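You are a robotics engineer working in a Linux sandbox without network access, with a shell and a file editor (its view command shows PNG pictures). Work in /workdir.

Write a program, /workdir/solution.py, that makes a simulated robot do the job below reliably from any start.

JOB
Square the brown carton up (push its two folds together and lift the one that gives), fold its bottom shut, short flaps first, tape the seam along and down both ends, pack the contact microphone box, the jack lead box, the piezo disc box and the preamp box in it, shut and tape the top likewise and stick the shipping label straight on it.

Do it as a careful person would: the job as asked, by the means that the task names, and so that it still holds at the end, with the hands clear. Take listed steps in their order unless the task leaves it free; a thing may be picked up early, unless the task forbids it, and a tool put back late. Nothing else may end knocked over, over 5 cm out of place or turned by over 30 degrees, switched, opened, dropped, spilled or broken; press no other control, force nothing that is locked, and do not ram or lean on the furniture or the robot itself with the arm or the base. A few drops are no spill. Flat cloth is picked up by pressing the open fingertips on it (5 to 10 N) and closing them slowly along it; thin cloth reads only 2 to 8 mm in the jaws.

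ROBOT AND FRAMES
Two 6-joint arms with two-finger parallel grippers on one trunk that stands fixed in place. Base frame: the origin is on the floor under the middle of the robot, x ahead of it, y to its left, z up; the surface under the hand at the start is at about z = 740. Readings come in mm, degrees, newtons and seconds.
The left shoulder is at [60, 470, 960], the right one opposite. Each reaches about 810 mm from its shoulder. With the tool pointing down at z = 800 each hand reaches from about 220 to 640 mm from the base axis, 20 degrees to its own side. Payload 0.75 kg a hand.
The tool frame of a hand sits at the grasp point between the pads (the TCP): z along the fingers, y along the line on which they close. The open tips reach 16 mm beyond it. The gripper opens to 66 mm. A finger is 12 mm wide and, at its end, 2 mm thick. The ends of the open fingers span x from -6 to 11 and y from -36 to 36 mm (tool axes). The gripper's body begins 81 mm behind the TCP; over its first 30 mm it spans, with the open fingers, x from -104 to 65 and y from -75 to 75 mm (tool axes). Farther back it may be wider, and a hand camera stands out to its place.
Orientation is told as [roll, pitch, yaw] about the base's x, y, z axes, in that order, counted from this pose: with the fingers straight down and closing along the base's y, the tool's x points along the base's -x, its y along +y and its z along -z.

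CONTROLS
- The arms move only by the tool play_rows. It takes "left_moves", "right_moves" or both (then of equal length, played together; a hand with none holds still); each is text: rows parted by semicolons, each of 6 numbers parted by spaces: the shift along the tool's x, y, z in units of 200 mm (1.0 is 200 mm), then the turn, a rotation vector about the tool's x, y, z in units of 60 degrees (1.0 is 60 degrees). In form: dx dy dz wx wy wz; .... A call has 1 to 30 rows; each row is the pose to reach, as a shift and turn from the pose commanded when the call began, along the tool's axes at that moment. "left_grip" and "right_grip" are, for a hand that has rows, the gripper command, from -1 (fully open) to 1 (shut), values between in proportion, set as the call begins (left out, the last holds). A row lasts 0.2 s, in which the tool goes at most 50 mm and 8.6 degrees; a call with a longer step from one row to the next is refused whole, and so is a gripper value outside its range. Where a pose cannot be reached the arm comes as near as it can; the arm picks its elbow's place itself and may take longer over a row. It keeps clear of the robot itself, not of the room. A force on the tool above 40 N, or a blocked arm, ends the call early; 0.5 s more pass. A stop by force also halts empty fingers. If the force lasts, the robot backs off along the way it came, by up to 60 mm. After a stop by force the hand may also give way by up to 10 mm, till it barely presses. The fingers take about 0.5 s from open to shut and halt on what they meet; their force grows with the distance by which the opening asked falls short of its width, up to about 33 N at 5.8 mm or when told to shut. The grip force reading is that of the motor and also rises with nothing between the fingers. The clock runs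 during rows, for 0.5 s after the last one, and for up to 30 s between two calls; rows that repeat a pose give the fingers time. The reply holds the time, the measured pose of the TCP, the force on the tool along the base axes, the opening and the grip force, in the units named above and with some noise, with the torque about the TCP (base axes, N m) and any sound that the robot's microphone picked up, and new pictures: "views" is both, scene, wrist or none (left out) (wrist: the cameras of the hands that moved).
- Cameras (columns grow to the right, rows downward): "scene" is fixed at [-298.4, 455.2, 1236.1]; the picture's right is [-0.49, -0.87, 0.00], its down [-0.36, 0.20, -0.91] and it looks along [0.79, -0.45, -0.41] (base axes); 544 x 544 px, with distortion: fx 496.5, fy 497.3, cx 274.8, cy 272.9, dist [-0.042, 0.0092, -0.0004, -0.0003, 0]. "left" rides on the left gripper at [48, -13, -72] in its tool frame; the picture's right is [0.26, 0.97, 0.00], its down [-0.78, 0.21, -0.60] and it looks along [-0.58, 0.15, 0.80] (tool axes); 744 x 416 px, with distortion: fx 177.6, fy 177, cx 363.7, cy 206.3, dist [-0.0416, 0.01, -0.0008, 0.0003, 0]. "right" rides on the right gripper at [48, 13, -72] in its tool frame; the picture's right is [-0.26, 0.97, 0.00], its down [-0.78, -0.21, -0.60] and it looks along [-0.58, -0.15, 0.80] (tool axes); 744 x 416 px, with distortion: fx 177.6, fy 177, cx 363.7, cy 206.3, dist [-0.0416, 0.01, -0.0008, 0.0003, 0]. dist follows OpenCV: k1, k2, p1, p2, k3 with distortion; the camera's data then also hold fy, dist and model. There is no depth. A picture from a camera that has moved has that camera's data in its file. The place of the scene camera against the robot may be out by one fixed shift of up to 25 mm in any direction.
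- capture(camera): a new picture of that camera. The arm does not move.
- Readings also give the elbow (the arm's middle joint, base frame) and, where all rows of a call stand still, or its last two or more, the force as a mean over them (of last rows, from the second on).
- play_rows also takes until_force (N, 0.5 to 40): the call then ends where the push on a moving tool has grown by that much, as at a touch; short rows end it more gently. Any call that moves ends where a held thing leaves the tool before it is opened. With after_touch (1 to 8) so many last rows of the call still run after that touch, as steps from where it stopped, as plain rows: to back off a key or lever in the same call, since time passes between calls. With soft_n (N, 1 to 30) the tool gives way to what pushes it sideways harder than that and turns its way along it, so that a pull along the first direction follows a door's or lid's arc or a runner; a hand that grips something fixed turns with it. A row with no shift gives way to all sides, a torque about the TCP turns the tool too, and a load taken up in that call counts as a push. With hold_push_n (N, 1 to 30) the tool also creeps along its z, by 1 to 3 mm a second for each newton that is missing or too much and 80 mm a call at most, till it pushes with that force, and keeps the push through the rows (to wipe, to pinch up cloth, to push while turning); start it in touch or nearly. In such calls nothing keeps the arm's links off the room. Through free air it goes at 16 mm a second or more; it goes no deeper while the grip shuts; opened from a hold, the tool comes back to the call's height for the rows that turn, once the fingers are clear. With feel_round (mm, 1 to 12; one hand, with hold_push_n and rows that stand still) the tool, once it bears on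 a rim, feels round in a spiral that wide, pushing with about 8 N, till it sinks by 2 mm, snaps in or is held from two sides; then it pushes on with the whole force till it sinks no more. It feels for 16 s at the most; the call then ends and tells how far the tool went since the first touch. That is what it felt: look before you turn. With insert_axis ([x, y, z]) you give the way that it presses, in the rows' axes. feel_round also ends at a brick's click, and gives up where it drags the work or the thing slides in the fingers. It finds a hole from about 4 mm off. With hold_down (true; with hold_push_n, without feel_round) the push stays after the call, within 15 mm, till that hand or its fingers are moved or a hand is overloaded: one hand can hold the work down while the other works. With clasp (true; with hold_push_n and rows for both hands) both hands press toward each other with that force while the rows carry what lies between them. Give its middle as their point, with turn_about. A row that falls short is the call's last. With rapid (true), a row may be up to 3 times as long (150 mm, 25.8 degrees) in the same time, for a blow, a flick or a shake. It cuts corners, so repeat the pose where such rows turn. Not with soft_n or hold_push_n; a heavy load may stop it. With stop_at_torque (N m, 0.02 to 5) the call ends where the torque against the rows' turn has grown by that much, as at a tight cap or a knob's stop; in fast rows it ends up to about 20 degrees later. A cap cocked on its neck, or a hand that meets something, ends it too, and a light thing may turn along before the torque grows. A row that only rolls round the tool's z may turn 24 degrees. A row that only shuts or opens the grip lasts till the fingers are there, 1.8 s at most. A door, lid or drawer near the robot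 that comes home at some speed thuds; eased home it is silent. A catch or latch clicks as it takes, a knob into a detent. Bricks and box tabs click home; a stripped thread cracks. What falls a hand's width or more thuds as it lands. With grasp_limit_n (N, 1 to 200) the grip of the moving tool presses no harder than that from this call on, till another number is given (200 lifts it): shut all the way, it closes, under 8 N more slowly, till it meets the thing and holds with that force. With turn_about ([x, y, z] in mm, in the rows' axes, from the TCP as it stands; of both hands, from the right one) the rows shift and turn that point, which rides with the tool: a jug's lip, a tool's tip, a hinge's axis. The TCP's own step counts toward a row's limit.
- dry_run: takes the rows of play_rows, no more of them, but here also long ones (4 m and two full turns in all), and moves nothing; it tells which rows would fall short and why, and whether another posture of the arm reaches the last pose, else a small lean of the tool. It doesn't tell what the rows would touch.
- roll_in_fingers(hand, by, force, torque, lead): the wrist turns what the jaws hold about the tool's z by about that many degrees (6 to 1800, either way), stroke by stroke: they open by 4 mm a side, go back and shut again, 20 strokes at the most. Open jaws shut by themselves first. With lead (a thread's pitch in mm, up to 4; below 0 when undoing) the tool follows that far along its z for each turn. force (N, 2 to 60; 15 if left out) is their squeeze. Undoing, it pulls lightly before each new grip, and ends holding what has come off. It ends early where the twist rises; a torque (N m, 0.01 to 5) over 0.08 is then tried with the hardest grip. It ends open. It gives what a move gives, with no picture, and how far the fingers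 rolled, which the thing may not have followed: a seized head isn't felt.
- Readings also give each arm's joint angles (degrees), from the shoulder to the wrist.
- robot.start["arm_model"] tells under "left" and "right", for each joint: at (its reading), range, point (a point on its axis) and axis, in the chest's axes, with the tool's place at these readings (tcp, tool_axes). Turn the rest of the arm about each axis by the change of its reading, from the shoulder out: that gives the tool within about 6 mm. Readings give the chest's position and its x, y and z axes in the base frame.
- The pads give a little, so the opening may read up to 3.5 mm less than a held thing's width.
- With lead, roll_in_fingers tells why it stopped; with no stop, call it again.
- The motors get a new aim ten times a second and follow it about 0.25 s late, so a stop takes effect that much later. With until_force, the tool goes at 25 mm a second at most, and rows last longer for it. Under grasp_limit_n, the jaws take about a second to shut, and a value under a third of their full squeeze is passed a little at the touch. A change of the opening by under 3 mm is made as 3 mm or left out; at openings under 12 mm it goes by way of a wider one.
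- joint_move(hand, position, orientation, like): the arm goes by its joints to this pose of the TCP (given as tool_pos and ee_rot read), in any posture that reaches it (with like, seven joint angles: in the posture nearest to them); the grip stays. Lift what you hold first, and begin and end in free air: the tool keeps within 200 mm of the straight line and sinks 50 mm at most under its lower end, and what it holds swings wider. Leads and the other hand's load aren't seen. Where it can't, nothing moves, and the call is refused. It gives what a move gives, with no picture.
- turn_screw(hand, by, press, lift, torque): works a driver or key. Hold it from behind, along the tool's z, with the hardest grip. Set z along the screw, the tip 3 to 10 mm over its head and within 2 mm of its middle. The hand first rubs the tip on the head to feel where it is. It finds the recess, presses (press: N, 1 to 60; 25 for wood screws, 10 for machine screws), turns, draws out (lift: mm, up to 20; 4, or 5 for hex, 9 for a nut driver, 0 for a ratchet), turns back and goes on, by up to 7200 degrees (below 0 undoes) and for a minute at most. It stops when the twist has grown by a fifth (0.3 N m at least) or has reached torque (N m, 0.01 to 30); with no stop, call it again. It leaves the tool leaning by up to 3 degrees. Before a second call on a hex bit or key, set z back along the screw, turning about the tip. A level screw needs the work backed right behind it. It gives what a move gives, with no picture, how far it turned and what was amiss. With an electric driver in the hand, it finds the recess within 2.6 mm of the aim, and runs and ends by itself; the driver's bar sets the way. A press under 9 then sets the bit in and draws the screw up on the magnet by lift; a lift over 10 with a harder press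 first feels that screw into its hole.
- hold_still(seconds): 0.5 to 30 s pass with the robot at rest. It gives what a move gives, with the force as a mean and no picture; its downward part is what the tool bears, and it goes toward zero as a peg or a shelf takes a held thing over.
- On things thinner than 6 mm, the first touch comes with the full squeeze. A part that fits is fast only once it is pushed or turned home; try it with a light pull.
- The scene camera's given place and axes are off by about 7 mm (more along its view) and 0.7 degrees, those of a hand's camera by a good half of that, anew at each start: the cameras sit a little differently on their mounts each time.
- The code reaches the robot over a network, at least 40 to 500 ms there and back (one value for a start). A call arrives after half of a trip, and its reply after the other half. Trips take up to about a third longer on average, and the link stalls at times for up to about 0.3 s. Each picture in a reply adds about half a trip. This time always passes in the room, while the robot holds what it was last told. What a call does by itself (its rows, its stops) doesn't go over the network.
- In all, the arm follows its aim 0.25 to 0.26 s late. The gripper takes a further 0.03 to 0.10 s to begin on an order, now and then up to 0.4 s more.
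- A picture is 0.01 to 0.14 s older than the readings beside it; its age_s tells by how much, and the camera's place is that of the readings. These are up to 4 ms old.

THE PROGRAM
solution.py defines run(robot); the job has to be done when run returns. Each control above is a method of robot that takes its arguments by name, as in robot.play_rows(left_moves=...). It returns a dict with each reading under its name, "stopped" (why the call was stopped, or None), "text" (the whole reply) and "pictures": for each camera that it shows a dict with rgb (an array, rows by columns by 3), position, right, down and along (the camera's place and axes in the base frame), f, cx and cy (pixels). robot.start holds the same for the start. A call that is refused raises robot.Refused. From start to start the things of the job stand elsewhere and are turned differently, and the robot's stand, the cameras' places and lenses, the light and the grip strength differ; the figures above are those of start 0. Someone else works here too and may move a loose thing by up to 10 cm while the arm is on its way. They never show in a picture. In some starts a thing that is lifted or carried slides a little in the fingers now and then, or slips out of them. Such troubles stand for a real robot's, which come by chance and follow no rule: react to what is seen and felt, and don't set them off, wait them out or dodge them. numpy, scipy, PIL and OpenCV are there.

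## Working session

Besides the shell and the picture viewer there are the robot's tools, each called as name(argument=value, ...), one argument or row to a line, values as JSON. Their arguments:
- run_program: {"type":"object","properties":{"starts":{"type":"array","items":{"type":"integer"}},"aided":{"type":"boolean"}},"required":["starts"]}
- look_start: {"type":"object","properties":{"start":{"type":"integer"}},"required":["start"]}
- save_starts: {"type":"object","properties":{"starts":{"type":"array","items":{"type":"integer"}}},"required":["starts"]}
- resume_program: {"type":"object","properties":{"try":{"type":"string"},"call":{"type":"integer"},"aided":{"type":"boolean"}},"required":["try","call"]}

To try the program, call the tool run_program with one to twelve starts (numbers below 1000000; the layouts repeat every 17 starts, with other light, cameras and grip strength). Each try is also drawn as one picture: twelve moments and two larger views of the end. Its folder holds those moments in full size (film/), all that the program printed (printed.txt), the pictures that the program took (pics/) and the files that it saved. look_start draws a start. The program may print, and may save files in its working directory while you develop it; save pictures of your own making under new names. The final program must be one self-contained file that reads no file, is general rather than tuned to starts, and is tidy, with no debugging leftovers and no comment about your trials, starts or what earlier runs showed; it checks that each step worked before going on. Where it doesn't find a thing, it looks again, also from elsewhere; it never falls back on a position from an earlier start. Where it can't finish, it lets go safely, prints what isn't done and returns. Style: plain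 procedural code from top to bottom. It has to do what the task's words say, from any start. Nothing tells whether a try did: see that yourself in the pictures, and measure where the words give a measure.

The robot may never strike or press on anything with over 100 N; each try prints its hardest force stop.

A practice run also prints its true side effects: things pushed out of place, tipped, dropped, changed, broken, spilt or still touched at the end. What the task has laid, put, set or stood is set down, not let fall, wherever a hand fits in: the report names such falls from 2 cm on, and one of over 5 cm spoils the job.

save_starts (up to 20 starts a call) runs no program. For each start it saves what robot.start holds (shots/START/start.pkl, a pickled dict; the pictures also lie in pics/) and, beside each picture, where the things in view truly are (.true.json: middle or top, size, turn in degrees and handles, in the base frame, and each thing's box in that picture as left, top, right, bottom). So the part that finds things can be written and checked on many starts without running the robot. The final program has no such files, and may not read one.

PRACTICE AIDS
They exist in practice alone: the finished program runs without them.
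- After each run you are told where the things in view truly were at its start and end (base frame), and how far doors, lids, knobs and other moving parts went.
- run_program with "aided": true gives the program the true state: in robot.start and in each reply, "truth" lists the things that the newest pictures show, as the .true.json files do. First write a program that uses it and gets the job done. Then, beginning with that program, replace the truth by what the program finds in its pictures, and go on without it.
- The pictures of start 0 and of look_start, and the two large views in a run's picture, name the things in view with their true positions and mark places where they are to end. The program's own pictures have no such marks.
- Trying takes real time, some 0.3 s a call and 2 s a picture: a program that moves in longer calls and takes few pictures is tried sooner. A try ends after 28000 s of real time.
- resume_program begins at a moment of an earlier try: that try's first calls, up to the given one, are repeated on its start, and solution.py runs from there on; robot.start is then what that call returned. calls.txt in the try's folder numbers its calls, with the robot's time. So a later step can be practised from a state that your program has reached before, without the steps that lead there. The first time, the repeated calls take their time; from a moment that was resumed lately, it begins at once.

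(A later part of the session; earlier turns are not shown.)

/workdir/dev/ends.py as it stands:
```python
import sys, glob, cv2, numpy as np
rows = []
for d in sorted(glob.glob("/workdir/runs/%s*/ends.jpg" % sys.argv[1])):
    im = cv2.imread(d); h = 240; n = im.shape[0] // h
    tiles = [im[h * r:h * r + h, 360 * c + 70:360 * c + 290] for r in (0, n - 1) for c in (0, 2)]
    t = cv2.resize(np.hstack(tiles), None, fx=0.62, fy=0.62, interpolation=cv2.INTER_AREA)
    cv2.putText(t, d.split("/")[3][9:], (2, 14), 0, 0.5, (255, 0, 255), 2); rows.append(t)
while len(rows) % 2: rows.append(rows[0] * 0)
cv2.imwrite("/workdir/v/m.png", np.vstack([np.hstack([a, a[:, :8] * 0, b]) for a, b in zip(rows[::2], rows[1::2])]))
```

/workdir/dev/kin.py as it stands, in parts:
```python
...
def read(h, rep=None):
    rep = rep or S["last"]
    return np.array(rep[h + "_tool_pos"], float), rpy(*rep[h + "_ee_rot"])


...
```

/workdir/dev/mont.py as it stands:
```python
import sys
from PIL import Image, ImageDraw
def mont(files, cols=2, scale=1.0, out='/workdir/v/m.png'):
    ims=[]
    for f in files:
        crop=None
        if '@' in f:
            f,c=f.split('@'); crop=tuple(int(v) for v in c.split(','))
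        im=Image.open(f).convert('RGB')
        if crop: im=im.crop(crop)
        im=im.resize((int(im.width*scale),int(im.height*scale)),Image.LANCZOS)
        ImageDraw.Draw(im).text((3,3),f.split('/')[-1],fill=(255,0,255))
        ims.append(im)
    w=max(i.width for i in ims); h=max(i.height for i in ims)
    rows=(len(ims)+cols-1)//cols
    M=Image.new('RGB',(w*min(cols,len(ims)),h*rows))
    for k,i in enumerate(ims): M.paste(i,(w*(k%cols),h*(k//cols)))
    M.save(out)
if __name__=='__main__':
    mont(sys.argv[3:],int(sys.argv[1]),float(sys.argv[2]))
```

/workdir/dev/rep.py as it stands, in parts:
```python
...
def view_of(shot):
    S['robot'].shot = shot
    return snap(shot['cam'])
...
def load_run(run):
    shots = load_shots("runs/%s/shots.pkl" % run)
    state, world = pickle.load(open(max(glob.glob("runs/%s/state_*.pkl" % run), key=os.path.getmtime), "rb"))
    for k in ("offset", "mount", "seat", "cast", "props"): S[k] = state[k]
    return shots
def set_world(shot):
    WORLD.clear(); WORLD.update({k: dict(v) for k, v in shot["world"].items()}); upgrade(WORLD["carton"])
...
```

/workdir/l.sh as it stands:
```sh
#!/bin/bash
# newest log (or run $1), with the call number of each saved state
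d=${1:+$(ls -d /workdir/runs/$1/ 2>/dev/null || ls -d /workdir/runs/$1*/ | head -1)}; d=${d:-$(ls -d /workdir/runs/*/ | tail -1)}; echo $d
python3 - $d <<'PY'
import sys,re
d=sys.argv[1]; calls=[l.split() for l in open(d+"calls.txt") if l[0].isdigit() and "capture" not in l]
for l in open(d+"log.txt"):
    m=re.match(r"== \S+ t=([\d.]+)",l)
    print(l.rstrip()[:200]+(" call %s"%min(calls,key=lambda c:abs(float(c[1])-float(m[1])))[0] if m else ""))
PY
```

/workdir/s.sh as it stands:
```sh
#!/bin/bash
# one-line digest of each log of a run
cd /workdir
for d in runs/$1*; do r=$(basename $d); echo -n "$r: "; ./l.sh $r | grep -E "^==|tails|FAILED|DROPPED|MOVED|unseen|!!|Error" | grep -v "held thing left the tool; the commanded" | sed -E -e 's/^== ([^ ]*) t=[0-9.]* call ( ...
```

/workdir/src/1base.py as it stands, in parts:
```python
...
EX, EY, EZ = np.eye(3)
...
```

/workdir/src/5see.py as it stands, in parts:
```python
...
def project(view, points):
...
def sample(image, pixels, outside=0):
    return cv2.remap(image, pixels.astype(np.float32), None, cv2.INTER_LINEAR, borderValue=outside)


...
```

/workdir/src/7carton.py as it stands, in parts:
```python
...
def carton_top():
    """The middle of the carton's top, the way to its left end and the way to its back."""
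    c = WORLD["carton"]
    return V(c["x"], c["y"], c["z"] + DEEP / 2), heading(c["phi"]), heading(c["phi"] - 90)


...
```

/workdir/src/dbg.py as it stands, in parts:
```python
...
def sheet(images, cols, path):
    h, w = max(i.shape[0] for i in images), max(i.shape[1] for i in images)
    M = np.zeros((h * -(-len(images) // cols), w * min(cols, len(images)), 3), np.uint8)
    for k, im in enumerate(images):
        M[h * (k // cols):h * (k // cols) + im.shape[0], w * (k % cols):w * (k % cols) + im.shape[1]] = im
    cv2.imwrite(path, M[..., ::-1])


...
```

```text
truly, at the start (base frame, mm): brown carton middle [424.0, 85.0, 742.0], turned -90.0 degrees; contact microphone box middle [522.0, 292.0, 767.0], turned 2.0 degrees; brown carton inside top [382.0, 85.0, 818.0], turned -90.0 degrees; jack lead box middle [392.0, 330.0, 765.0], turned 94.0 degrees; piezo disc box middle [564.0, 463.0, 759.0], turned -120.0 degrees; preamp box middle [292.0, 337.0, 766.0], turned 13.0 degrees; shipping label middle [414.0, -435.0, 815.0], turned -72.0 degrees; brown carton back bottom flap middle [338.0, -65.0, 751.0], turned to 0.0 degrees (shut 90.0, open 0.0); brown carton back wall middle [425.0, -65.0, 751.0], turned to 178.0 degrees (shut 90.0, open 0.0); brown carton front bottom flap middle [338.0, 85.0, 742.0], turned to 0.0 degrees (shut 90.0, open 0.0); brown carton back top flap middle [511.0, -65.0, 751.0], turned to 0.0 degrees (shut 90.0, open 0.0); brown carton left bottom flap middle [342.0, 115.0, 748.0], turned to 0.0 degrees (shut 90.0, open 0.0); brown carton left wall middle [424.0, 115.0, 748.0], turned to 2.0 degrees (shut 90.0, open 0.0); brown carton front top flap middle [511.0, 85.0, 742.0], turned to 0.0 degrees (shut 90.0, open 0.0);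 red tape gun middle [451.0, -278.0, 769.0], turned 4.0 degrees; brown carton left top flap middle [507.0, 115.0, 748.0], turned to 0.0 degrees (shut 90.0, open 0.0)
truly, at the end (base frame, mm): brown carton middle [430.0, 18.0, 790.0], turned -40.0 degrees; shipping label middle [359.0, -65.0, 840.0], turned 51.0 degrees; label feeder middle [438.0, -427.0, 777.0], turned -72.0 degrees; order board middle [433.0, 352.0, 744.0], turned -97.0 degrees; red tape gun middle [451.0, -278.0, 769.0], turned 3.0 degrees; brown carton back top flap middle [353.0, -68.0, 838.0], turned to 90.4 degrees (shut 90.0, open 0.0); brown carton right top flap middle [433.0, -83.0, 832.0], turned to 93.1 degrees (shut 90.0, open 0.0); brown carton back wall middle [329.0, -98.0, 790.0], turned to 88.6 degrees (shut 90.0, open 0.0); brown carton right wall middle [462.0, -108.0, 790.0], turned to 91.4 degrees (shut 90.0, open 0.0); brown carton front top flap middle [406.0, -11.0, 838.0], turned to 90.4 degrees (shut 90.0, open 0.0); brown carton left top flap middle [326.0, 3.0, 832.0], turned to 94.0 degrees (shut 90.0, open 0.0); brown carton left wall middle [297.0, 28.0, 790.0], turned to 91.4 degrees (shut 90.0, open 0.0)
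truly, parts that move: brown carton back bottom flap turns from 90 (shut) to 0 (open) degrees: 0 at the start, -18.7 to 90.4 on the way, 90.1 at the end; brown carton back wall turns from 90 (shut) to 0 (open) degrees: 178 at the start, 45 to 178 on the way, 88.6 at the end; brown carton front bottom flap turns from 90 (shut) to 0 (open) degrees: 0 at the start, -1.4 to 90.4 on the way, 90.1 at the end; brown carton back top flap turns from 90 (shut) to 0 (open) degrees: 0 at the start, -53.3 to 90.5 on the way, 90.4 at the end; brown carton left bottom flap turns from 90 (shut) to 0 (open) degrees: 0 at the start, 0 to 153.1 on the way, 89.8 at the end; brown carton left wall turns from 90 (shut) to 0 (open) degrees: 2 at the start, 2 to 135 on the way, 91.4 at the end; brown carton front top flap turns from 90 (shut) to 0 (open) degrees: 0 at the start, -54.3 to 90.5 on the way, 90.4 at the end; brown carton left top flap turns from 90 (shut) to 0 (open) degrees: 0 at the start, -1.9 to 155.5 on the way, 94 at the end
The carton is packed, taped and labelled.

start 30: the program ran to its end; ended at 1240 s after 683 calls; force stops 0; side effects: none; picture: runs/105_start30/film.png
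truly, at the start (base frame, mm): contact microphone box middle [609.0, 285.0, 767.0], turned 5.0 degrees; brown carton inside top [382.0, 85.0, 818.0], turned -90.0 degrees; jack lead box middle [379.0, 378.0, 765.0], turned 148.0 degrees; piezo disc box middle [323.0, 247.0, 763.0], turned 35.0 degrees; preamp box middle [450.0, 279.0, 766.0], turned 130.0 degrees; shipping label middle [400.0, -435.0, 815.0], turned -88.0 degrees; brown carton back bottom flap middle [338.0, -65.0, 751.0], turned to 0.0 degrees (shut 90.0, open 0.0); brown carton back wall middle [425.0, -65.0, 751.0], turned to 178.0 degrees (shut 90.0, open 0.0); brown carton front bottom flap middle [338.0, 85.0, 742.0], turned to 0.0 degrees (shut 90.0, open 0.0); brown carton back top flap middle [511.0, -65.0, 751.0], turned to 0.0 degrees (shut 90.0, open 0.0); brown carton left bottom flap middle [342.0, 115.0, 748.0], turned to 0.0 degrees (shut 90.0, open 0.0); red tape gun middle [435.0, -260.0, 769.0], turned 8.0 degrees; brown carton left wall middle [424.0, 115.0, 748.0], turned to 2.0 degrees (shut 90.0, open 0.0); order board middle [464.0, 328.0, 744.0], turned -88.0 degrees; brown carton front top flap middle [511.0, 85.0, 742.0], turned to 0.0 degrees (shut 90.0, open 0.0); brown carton left top flap middle [507.0, 115.0, 748.0], turned to 0.0 degrees (shut 90.0, open 0.0)
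truly, at the end (base frame, mm): brown carton middle [423.0, 15.0, 790.0], turned -42.0 degrees; shipping label middle [352.0, -71.0, 840.0], turned 49.0 degrees; label feeder middle [426.0, -434.0, 777.0], turned -88.0 degrees; red tape gun middle [433.0, -261.0, 769.0], turned 8.0 degrees; order board middle [464.0, 328.0, 744.0], turned -88.0 degrees; brown carton back top flap middle [350.0, -75.0, 838.0], turned to 90.3 degrees (shut 90.0, open 0.0); brown carton right top flap middle [423.0, -91.0, 832.0], turned to 92.8 degrees (shut 90.0, open 0.0); brown carton back wall middle [324.0, -103.0, 790.0], turned to 92.4 degrees (shut 90.0, open 0.0); brown carton right wall middle [453.0, -116.0, 790.0], turned to 87.6 degrees (shut 90.0, open 0.0); brown carton front top flap middle [397.0, -14.0, 838.0], turned to 90.3 degrees (shut 90.0, open 0.0); brown carton left top flap middle [324.0, 3.0, 832.0], turned to 92.8 degrees (shut 90.0, open 0.0); brown carton left wall middle [294.0, 27.0, 790.0], turned to 87.6 degrees (shut 90.0, open 0.0)
truly, parts that move: brown carton back bottom flap turns from 90 (shut) to 0 (open) degrees: 0 at the start, -22.4 to 90.3 on the way, 90 at the end; brown carton back wall turns from 90 (shut) to 0 (open) degrees: 178 at the start, 45 to 178 on the way, 92.4 at the end; brown carton front bottom flap turns from 90 (shut) to 0 (open) degrees: 0 at the start, -1.5 to 90.3 on the way, 90 at the end; brown carton back top flap turns from 90 (shut) to 0 (open) degrees: 0 at the start, -53.4 to 90.4 on the way, 90.3 at the end; brown carton left bottom flap turns from 90 (shut) to 0 (open) degrees: 0 at the start, -0.4 to 148.3 on the way, 89.7 at the end; brown carton left wall turns from 90 (shut) to 0 (open) degrees: 2 at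 the start, 2 to 135 on the way, 87.6 at the end; brown carton front top flap turns from 90 (shut) to 0 (open) degrees: 0 at the start, -54.8 to 90.4 on the way, 90.3 at the end; brown carton left top flap turns from 90 (shut) to 0 (open) degrees: 0 at the start, -1.4 to 156.1 on the way, 92.8 at the end
The carton is packed, taped and labelled.

start 31: the program ran to its end; ended at 1407 s after 716 calls; force stops 0; side effects: none; picture: runs/105_start31/film.png
truly, at the start (base frame, mm): brown carton middle [425.0, 85.0, 742.0], turned -90.0 degrees; contact microphone box middle [599.0, 438.0, 765.0], turned 136.0 degrees; brown carton inside top [382.0, 85.0, 818.0], turned -90.0 degrees; jack lead box middle [570.0, 285.0, 765.0], turned -16.0 degrees; piezo disc box middle [475.0, 304.0, 763.0], turned 5.0 degrees; preamp box middle [481.0, 421.0, 766.0], turned 64.0 degrees; shipping label middle [453.0, -422.0, 815.0], turned -91.0 degrees; brown carton back bottom flap middle [338.0, -65.0, 751.0], turned to 0.0 degrees (shut 90.0, open 0.0); brown carton back wall middle [425.0, -65.0, 751.0], turned to 178.0 degrees (shut 90.0, open 0.0); brown carton front bottom flap middle [338.0, 85.0, 742.0], turned to 0.0 degrees (shut 90.0, open 0.0); brown carton left bottom flap middle [342.0, 115.0, 748.0], turned to 0.0 degrees (shut 90.0, open 0.0); brown carton left wall middle [425.0, 115.0, 748.0], turned to 2.0 degrees (shut 90.0, open 0.0); brown carton back top flap middle [511.0, -65.0, 751.0], turned to 0.0 degrees (shut 90.0, open 0.0); brown carton front top flap middle [511.0, 85.0, 742.0], turned to 0.0 degrees (shut 90.0, open 0.0); brown carton left top flap middle [507.0, 115.0, 748.0], turned to 0.0 degrees (shut 90.0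, open 0.0); order board middle [444.0, 350.0, 744.0], turned -85.0 degrees
truly, at the end (base frame, mm): brown carton middle [435.0, 24.0, 790.0], turned -40.0 degrees; shipping label middle [364.0, -62.0, 840.0], turned 51.0 degrees; order board middle [444.0, 350.0, 744.0], turned -85.0 degrees; red tape gun middle [446.0, -257.0, 769.0], turned 7.0 degrees; label feeder middle [479.0, -422.0, 777.0], turned -91.0 degrees; brown carton back top flap middle [357.0, -62.0, 838.0], turned to 90.6 degrees (shut 90.0, open 0.0); brown carton back wall middle [333.0, -91.0, 790.0], turned to 88.8 degrees (shut 90.0, open 0.0); brown carton right top flap middle [437.0, -77.0, 829.0], turned to 97.6 degrees (shut 90.0, open 0.0); brown carton right wall middle [465.0, -103.0, 790.0], turned to 91.2 degrees (shut 90.0, open 0.0); brown carton front top flap middle [410.0, -5.0, 838.0], turned to 90.6 degrees (shut 90.0, open 0.0); brown carton left top flap middle [331.0, 11.0, 830.0], turned to 96.3 degrees (shut 90.0, open 0.0); brown carton left wall middle [302.0, 36.0, 790.0], turned to 91.2 degrees (shut 90.0, open 0.0)
truly, parts that move: brown carton back bottom flap turns from 90 (shut) to 0 (open) degrees: 0 at the start, -13.3 to 90.4 on the way, 90 at the end; brown carton back wall turns from 90 (shut) to 0 (open) degrees: 178 at the start, 45 to 178 on the way, 88.8 at the end; brown carton front bottom flap turns from 90 (shut) to 0 (open) degrees: 0 at the start, -0.7 to 90.4 on the way, 90 at the end; brown carton left bottom flap turns from 90 (shut) to 0 (open) degrees: 0 at the start, -0.5 to 150.9 on the way, 89.7 at the end; brown carton left wall turns from 90 (shut) to 0 (open) degrees: 2 at the start, 2 to 135 on the way, 91.2 at the end; brown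 carton back top flap turns from 90 (shut) to 0 (open) degrees: 0 at the start, -51.5 to 90.8 on the way, 90.6 at the end; brown carton front top flap turns from 90 (shut) to 0 (open) degrees: 0 at the start, -55.6 to 90.7 on the way, 90.6 at the end; brown carton left top flap turns from 90 (shut) to 0 (open) degrees: 0 at the start, -2 to 161.5 on the way, 96.3 at the end
The carton is packed, taped and labelled.
```

```bash
cd /workdir && cp -r src src_bak_105 && ./s.sh 105 520 | sed -E 's/s0:0 s1:[0-9]+ //'; python3 dev/ends.py 105
```

```text
105_start18: s0:1 s1:49 spread:65 s2:85 s3:103 s4:123 shut:155 gun:170 taped:260 tails 1 0.86 tails -1 0.26 s5:279 flipped:298 s6:318 con:348 jac:384 pie:411 pre:455 s7:460 s8:493 shut+:527 gun+:542 taped+:624 tails 1 0.60 tails -1 0.27 s9:642 label:669 

105_start19: s0:1 s1:49 spread:65 s2:85 s3:101 s4:141 shut:171 gun:186 taped:272 tails 1 0.74 tails -1 0.08 s5:290 !! 546.4 right hand out of reach, approached as far as the arm can: row 25 (row 25: the arm can't take that po flipped:309 s6:328 con:359 jac:384 pie:409 pre:434 s7:438 s8:469 shut+:501 gun+:515 taped+:602 tails 1 0.59 tails -1 0.14 s9:619 label:649 

105_start20: s0:1 s1:50 spread:66 s2:87 s3:103 s4:139 shut:169 gun:182 taped:273 tails 1 0.78 tails -1 0.11 s5:291 flipped:310 s6:329 con:357 jac:381 pie:411 pre:442 s7:446 s8:462 shut+:494 gun+:508 taped+:587 tails 1 0.52 tails -1 0.14 s9:605 label:633 

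105_start21: s0:1 s1:52 spread:67 s2:89 s3:105 s4:121 shut:147 gun:158 taped:238 tails 1 0.68 tails -1 0.06 s5:257 flipped:273 s6:293 con:320 jac:346 pie:375 pre:401 s7:405 s8:437 shut+:470 gun+:483 taped+:561 tails 1 0.47 tails -1 0.09 s9:578 label:609 

105_start22: s0:1 s1:48 spread:64 spread+:81 s2:100 s3:116 s4:152 shut:188 gun:202 taped:298 shut+:321 gun+:332 taped+:419 shut++:441 gun++:454 taped++:530 tails 1 0.77 tails -1 0.09 s5:548 flipped:566 s6:586 con:613 jac:639 pie:667 pre:694 s7:698 s8:730 shut+++:763 gun+++:778 taped+++:855 tails 1 0.44 tails -1 0.12 s9:871 label:899 

105_start26: s0:1 s1:49 spread:65 s2:85 s3:101 s4:121 shut:158 gun:173 taped:259 tails 1 0.80 tails -1 0.08 s5:277 flipped:295 s6:315 con:347 jac:373 pie:397 pre:424 s7:428 s8:461 shut+:506 gun+:521 taped+:600 tails 1 0.53 tails -1 0.10 s9:617 label:643 

105_start30: s0:1 s1:52 spread:64 s2:84 s3:100 s4:117 shut:147 gun:163 taped:244 tails 1 0.76 tails -1 0.17 s5:261 flipped:279 s6:299 con:327 jac:354 pie:378 pre:407 s7:411 s8:447 shut+:481 gun+:495 taped+:576 tails 1 0.57 tails -1 0.13 s9:593 label:618 

105_start31: s0:1 s1:51 spread:69 s2:89 s3:105 s4:125 shut:155 gun:169 taped:252 tails 1 0.77 tails -1 0.07 s5:271 flipped:289 s6:309 con:336 jac:366 pie:392 pre:419 s7:423 s8:478 shut+:512 gun+:528 taped+:609 tails 1 0.43 tails -1 0.11 s9:625 label:650 

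105_start40: s0:1 s1:51 spread:66 s2:86 s3:104 s4:122 shut:159 gun:173 taped:259 tails 1 0.79 tails -1 0.09 s5:277 flipped:296 s6:317 con:347 jac:380 pie:407 pre:436 s7:440 s8:476 shut+:508 gun+:524 taped+:607 tails 1 0.50 tails -1 0.10 s9:624 label:651 

105_start41: s0:1 s1:48 spread:64 s2:83 s3:98 s4:115 shut:148 gun:162 taped:245 tails 1 0.58 tails -1 0.48 s5:263 flipped:282 s6:302 con:329 jac:357 pie:382 pre:406 s7:410 s8:443 shut+:475 gun+:488 taped+:571 tails 1 0.44 tails -1 0.41 s9:588 label:615 

105_start42: s0:1 s1:53 spread:68 s2:88 s3:104 s4:124 shut:160 gun:174 taped:264 tails 1 0.73 tails -1 0.08 s5:281 flipped:299 s6:318 con:345 jac:374 pie:402 pre:431 s7:435 s8:452 shut+:485 gun+:499 taped+:588 tails 1 0.54 tails -1 0.10 s9:606 label:634 

105_start45: s0:1 s1:48 spread:60 s2:79 s3:95 s4:112 shut:144 gun:156 taped:233 tails 1 0.72 tails -1 0.42 s5:248 flipped:267 s6:286 con:319 DROPPED jack lead box jac:358 pie:384 pre:412 s7:417 s8:434 shut+:468 gun+:483 taped+:567 tails 1 0.57 tails -1 0.33 s9:583 label:609 
```

View /workdir/v/m.png

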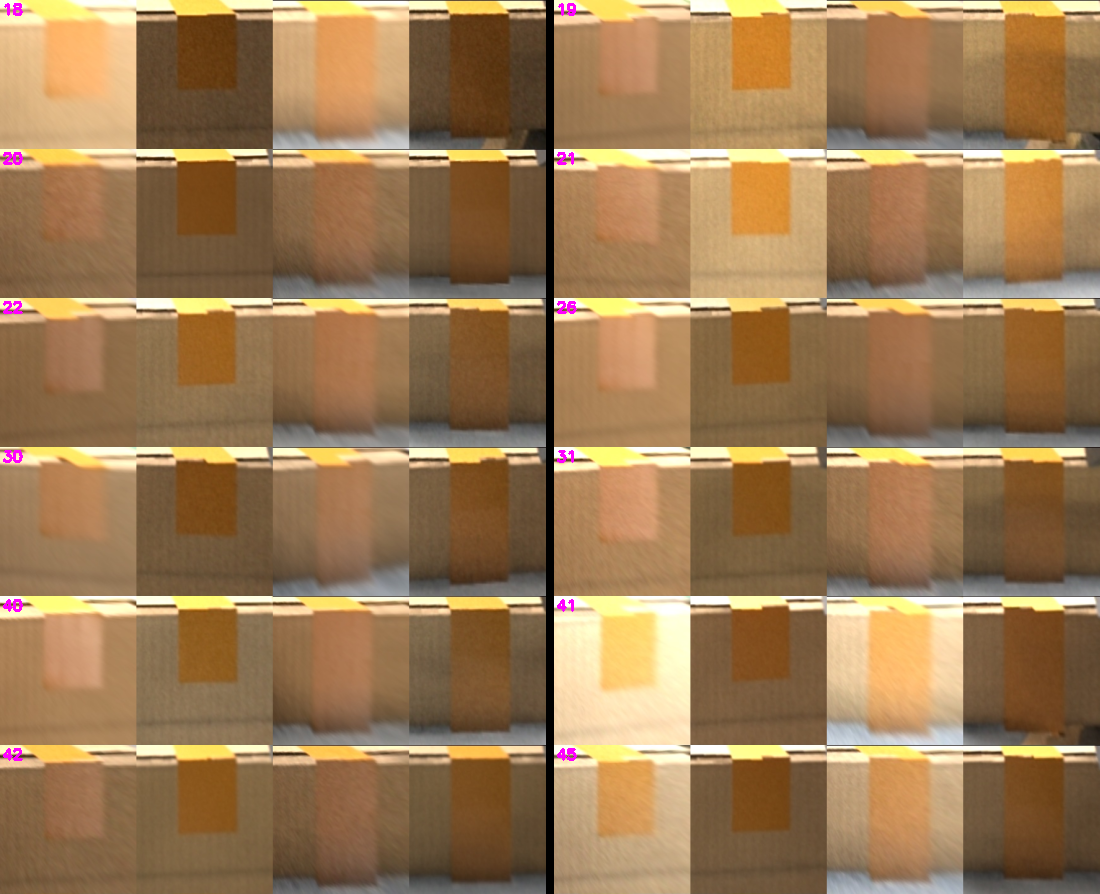

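```bash
cd /workdir; cat src/91label.py
```

```text
# ---------------------------------------------------------------- the label

LABEL_IN_HAND = dict(x=4, y=4, z=4, phi=5, roll=3, pitch=7)
NIP, DROOP, ASIDE = 47, 37, -35


def nip(at, phi, turn, pitch=25):
    """The pose of jaws that lie one above the other at a point of the label, whose length runs along phi."""
    return tip(at, about_z(phi) @ about_y(pitch) @ about_z(turn) @ frame(EX, -EY))


def pick_label():
    """Pinch the edge of the label that overhangs its feeder and peel it off. Gives the fingers' turn from its length."""
    label = find("label", FLAT, ["right"])
    phi, edge = label["phi"], middle_of("label") - NIP * heading(label["phi"])

    def poses(turn, pitch, back, up):
        return {"right": nip(edge - back * heading(phi) + up * EZ, phi, turn, pitch)}

    def course(turn, pitch):
        return [(turn, pitch, *key) for key in ((20, 45), (20, 0), (0, -1), (8, 15), (15, 48))] + [(turn, 25, -35, 130)]

    def merit(keys):
        return min(headroom(paths_of(poses, keys), 26, "label"), 12) - abs(keys[0][0] + 10) / 6 - keys[0][1] / 3

    keys = max((course(turn, pitch) for turn in range(-40, 1, 10) for pitch in (25, 31, 37)), key=merit)
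    turn = keys[0][0]
    log("turn %d %d" % keys[0][:2]); why(paths_of(poses, keys), 26, "label")  #dbg
    reach(paths_of(poses, keys), {"right": 26})
    for part in (keys[:2], keys[1:3]):
        glide(poses, part, 5)
        settle(["right"])
    grip(["right"], 0, 4)
    show("nipped", ["right"]); true_label()  #dbg
    glide(poses, keys[2:], 7)
    (p, R), hanging = nip(ZERO, 0, turn), about_y(DROOP)
    take("right", "label", (poses(*keys[2])["right"], aim("right")), (R.T @ (NIP * hanging[:, 0] - p), R.T @ hanging))
    return turn


def show_label(turn):
    """Hang the label over the front flap and look at it. Tells whether it showed in the hand."""
    top, u, v = carton_top()
    reach({"right": [nip(top + ASIDE * v + along * u + height * EZ, bearing(u), turn) for along, height in ((-28, 85), (-48, 12))]})
    settle(["right"])
    for view in ((210, -14, 55), (260, 5, 60), (240, -30, 45)):
        turn_to({"left": (top + ASIDE * v + 40 * EZ, *view)})
        if look_in_hand("right", "label", LABEL_IN_HAND, ["left", "scene"]):
            return True
    return False


def lay_label():
    """Set the hanging label straight, and lower it from its far end on."""
    locate("carton", [snap("left"), snap("scene")], SHUT)
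    (top, u, v), (p, R), (place, axes) = carton_top(), aim("right"), S["grasp"]["right"]
    R = about_z(wrap(bearing(u) + 90 - bearing(R @ axes[:, 1]))) @ R
    start = tip(top + (ASIDE - (R @ (place - 16 * EZ)) @ v) * v - 28 * u + 2 * EZ, R)
    go({"right": shifted(start, 75 * EZ)}, 8)
    settle(["right"], 1)
    true_label()  #dbg
    for back, height in ((0, 58), (-16, 30), (-20, 10)):
        go({"right": shifted(start, back * u + height * EZ)}, 5)
        true_label()  #dbg
    WORLD["label"] = dict(zip("xyz", top + ASIDE * v + 2 * EZ), phi=bearing(u), roll=0, pitch=0)


def press_label():
    """Pin the label with the left hand, draw the right one out, and press the label down all along."""
    top, u, v = carton_top()

    def poses(along, height, force):
        return {"left": tip(top + along * u + ASIDE * v + height * EZ, frame(-EZ * cosd(40) - u * sind(40), u))}

    def dab(along):
        glide(poses, [(along, 16, 0), (along, 4, 0), (along, 4, 9), (along, 4, 9)], 3, lambda *key: {"left": -key[2] * EZ})

    empty("right")
    reach(paths_of(poses, [(25, 60, 0), (-48, 4, 0)]), {"left": 40})
    go(poses(20, 16, 0), 12)
    settle(["left"])
    dab(20)
    grip(["right"], 14)
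    go({"right": shifted(aim("right"), -28 * u + 3 * EZ)}, 5)
    go({"right": shifted(aim("right"), -50 * u - 60 * v + 60 * EZ)}, 16)
    for last, along in zip((20, 50, 35, 5, -10, -24, -37), (50, 35, 5, -10, -24, -37, -50)):
        glide(poses, [(last, 4, 9), (last, 4, 0), (last, 18, 0), (along, 16, 0)], 2, lambda *key: {"left": -key[2] * EZ})
        dab(along)
        true_label()  #dbg
    withdraw(["left"], 70 * EZ)
```

View /workdir/runs/105_start22/film.png

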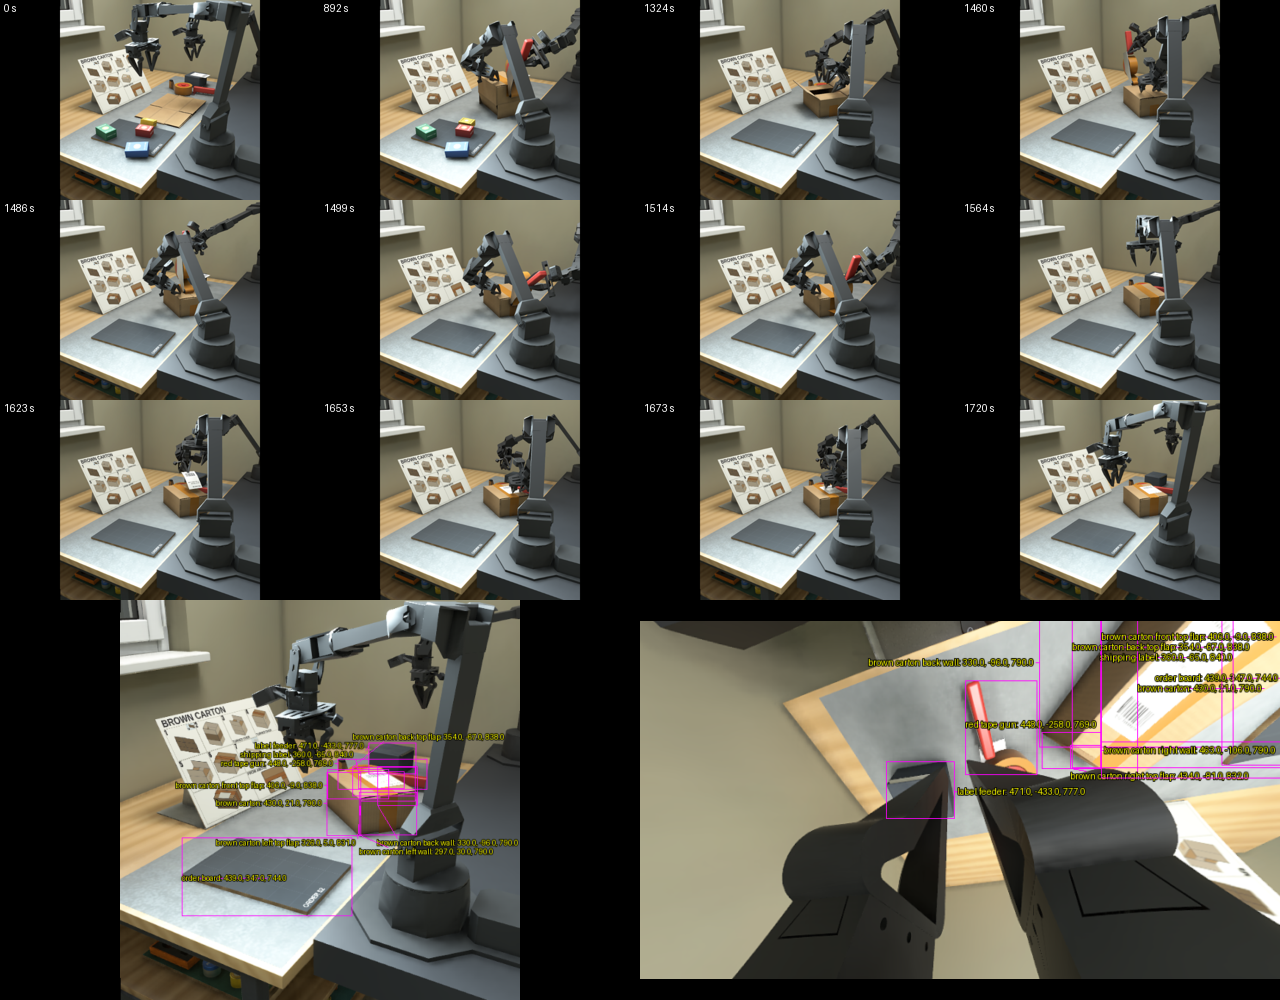

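```bash
cd /workdir && for d in runs/105_start*; do echo -n "$(basename $d) "; grep "label along" $d/log.txt | tail -1; done; ls v | head -50; ls runs | head -30 | tr '\n' ' '
```

```text
105_start18    label along 0 across -35 yaw 1 tilt 0 z [839.0, 840.0]
105_start19    label along 2 across -34 yaw 2 tilt 0 z [839.0, 840.0]
105_start20    label along -4 across -32 yaw 2 tilt 0 z [839.0, 840.0]
105_start21    label along -1 across -35 yaw 1 tilt 0 z [839.0, 840.0]
105_start22    label along -2 across -34 yaw 1 tilt 0 z [839.0, 840.0]
105_start26    label along -1 across -33 yaw 1 tilt 0 z [839.0, 840.0]
105_start30    label along -2 across -35 yaw 1 tilt 0 z [839.0, 840.0]
105_start31    label along -5 across -35 yaw 2 tilt 1 z [839.0, 840.0]
105_start40    label along -6 across -32 yaw 2 tilt 1 z [839.0, 840.0]
105_start41    label along 1 across -34 yaw 0 tilt 0 z [839.0, 840.0]
105_start42    label along 3 across -34 yaw 0 tilt 1 z [839.0, 840.0]
105_start45    label along -2 across -34 yaw 2 tilt 0 z [839.0, 840.0]
a.png
d0
d10
d12
d16
d2
e_flap.pkl
fit.pkl
m.png
scene_0.png
scene_12.png
scene_6.png
z.png
002_start2 003_start2 004_start2 005_start3 006_start2 006_start3 007_start3 008_start2 009_start2 010_start2 011_start2 012_start2 013_start2 014_start2 015_start2 016_start2 017_start2 018_start2 019_start2 020_start2 021_start2 022_start2 023_start2 024_start2 025_start2 026_start2 027_start2 028_start2 029_start2 030_start2 
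```

```bash
cd /workdir && cat > /tmp/t.py <<'E'
exec(open("dev/rep.py").read())
ims=[]
for run in ("105_start22","105_start41","105_start18","105_start30"):
    shots=load_run(run); set_world(shots[-1]); top,u,v=carton_top()
    for s in shots[-3:-1]:
        view=view_of(s)
        a,b=np.meshgrid(np.arange(-125,125,0.6),np.arange(95,-95,-0.6))
        ims.append(np.clip(sample(view["rgb"],project(view,top+2*EZ-a[...,None]*u+b[...,None]*v)),0,255).astype(np.uint8))
sheet(ims,4,"v/a.png")
E
python3 /tmp/t.py; python3 dev/mont.py 1 4 runs/105_start22/film/00_0s.png@40,120,260,300; python3 -c "
from PIL import Image; print(Image.open('/workdir/runs/105_start22/film/00_0s.png').size)"
```

```text
(640, 400)
```

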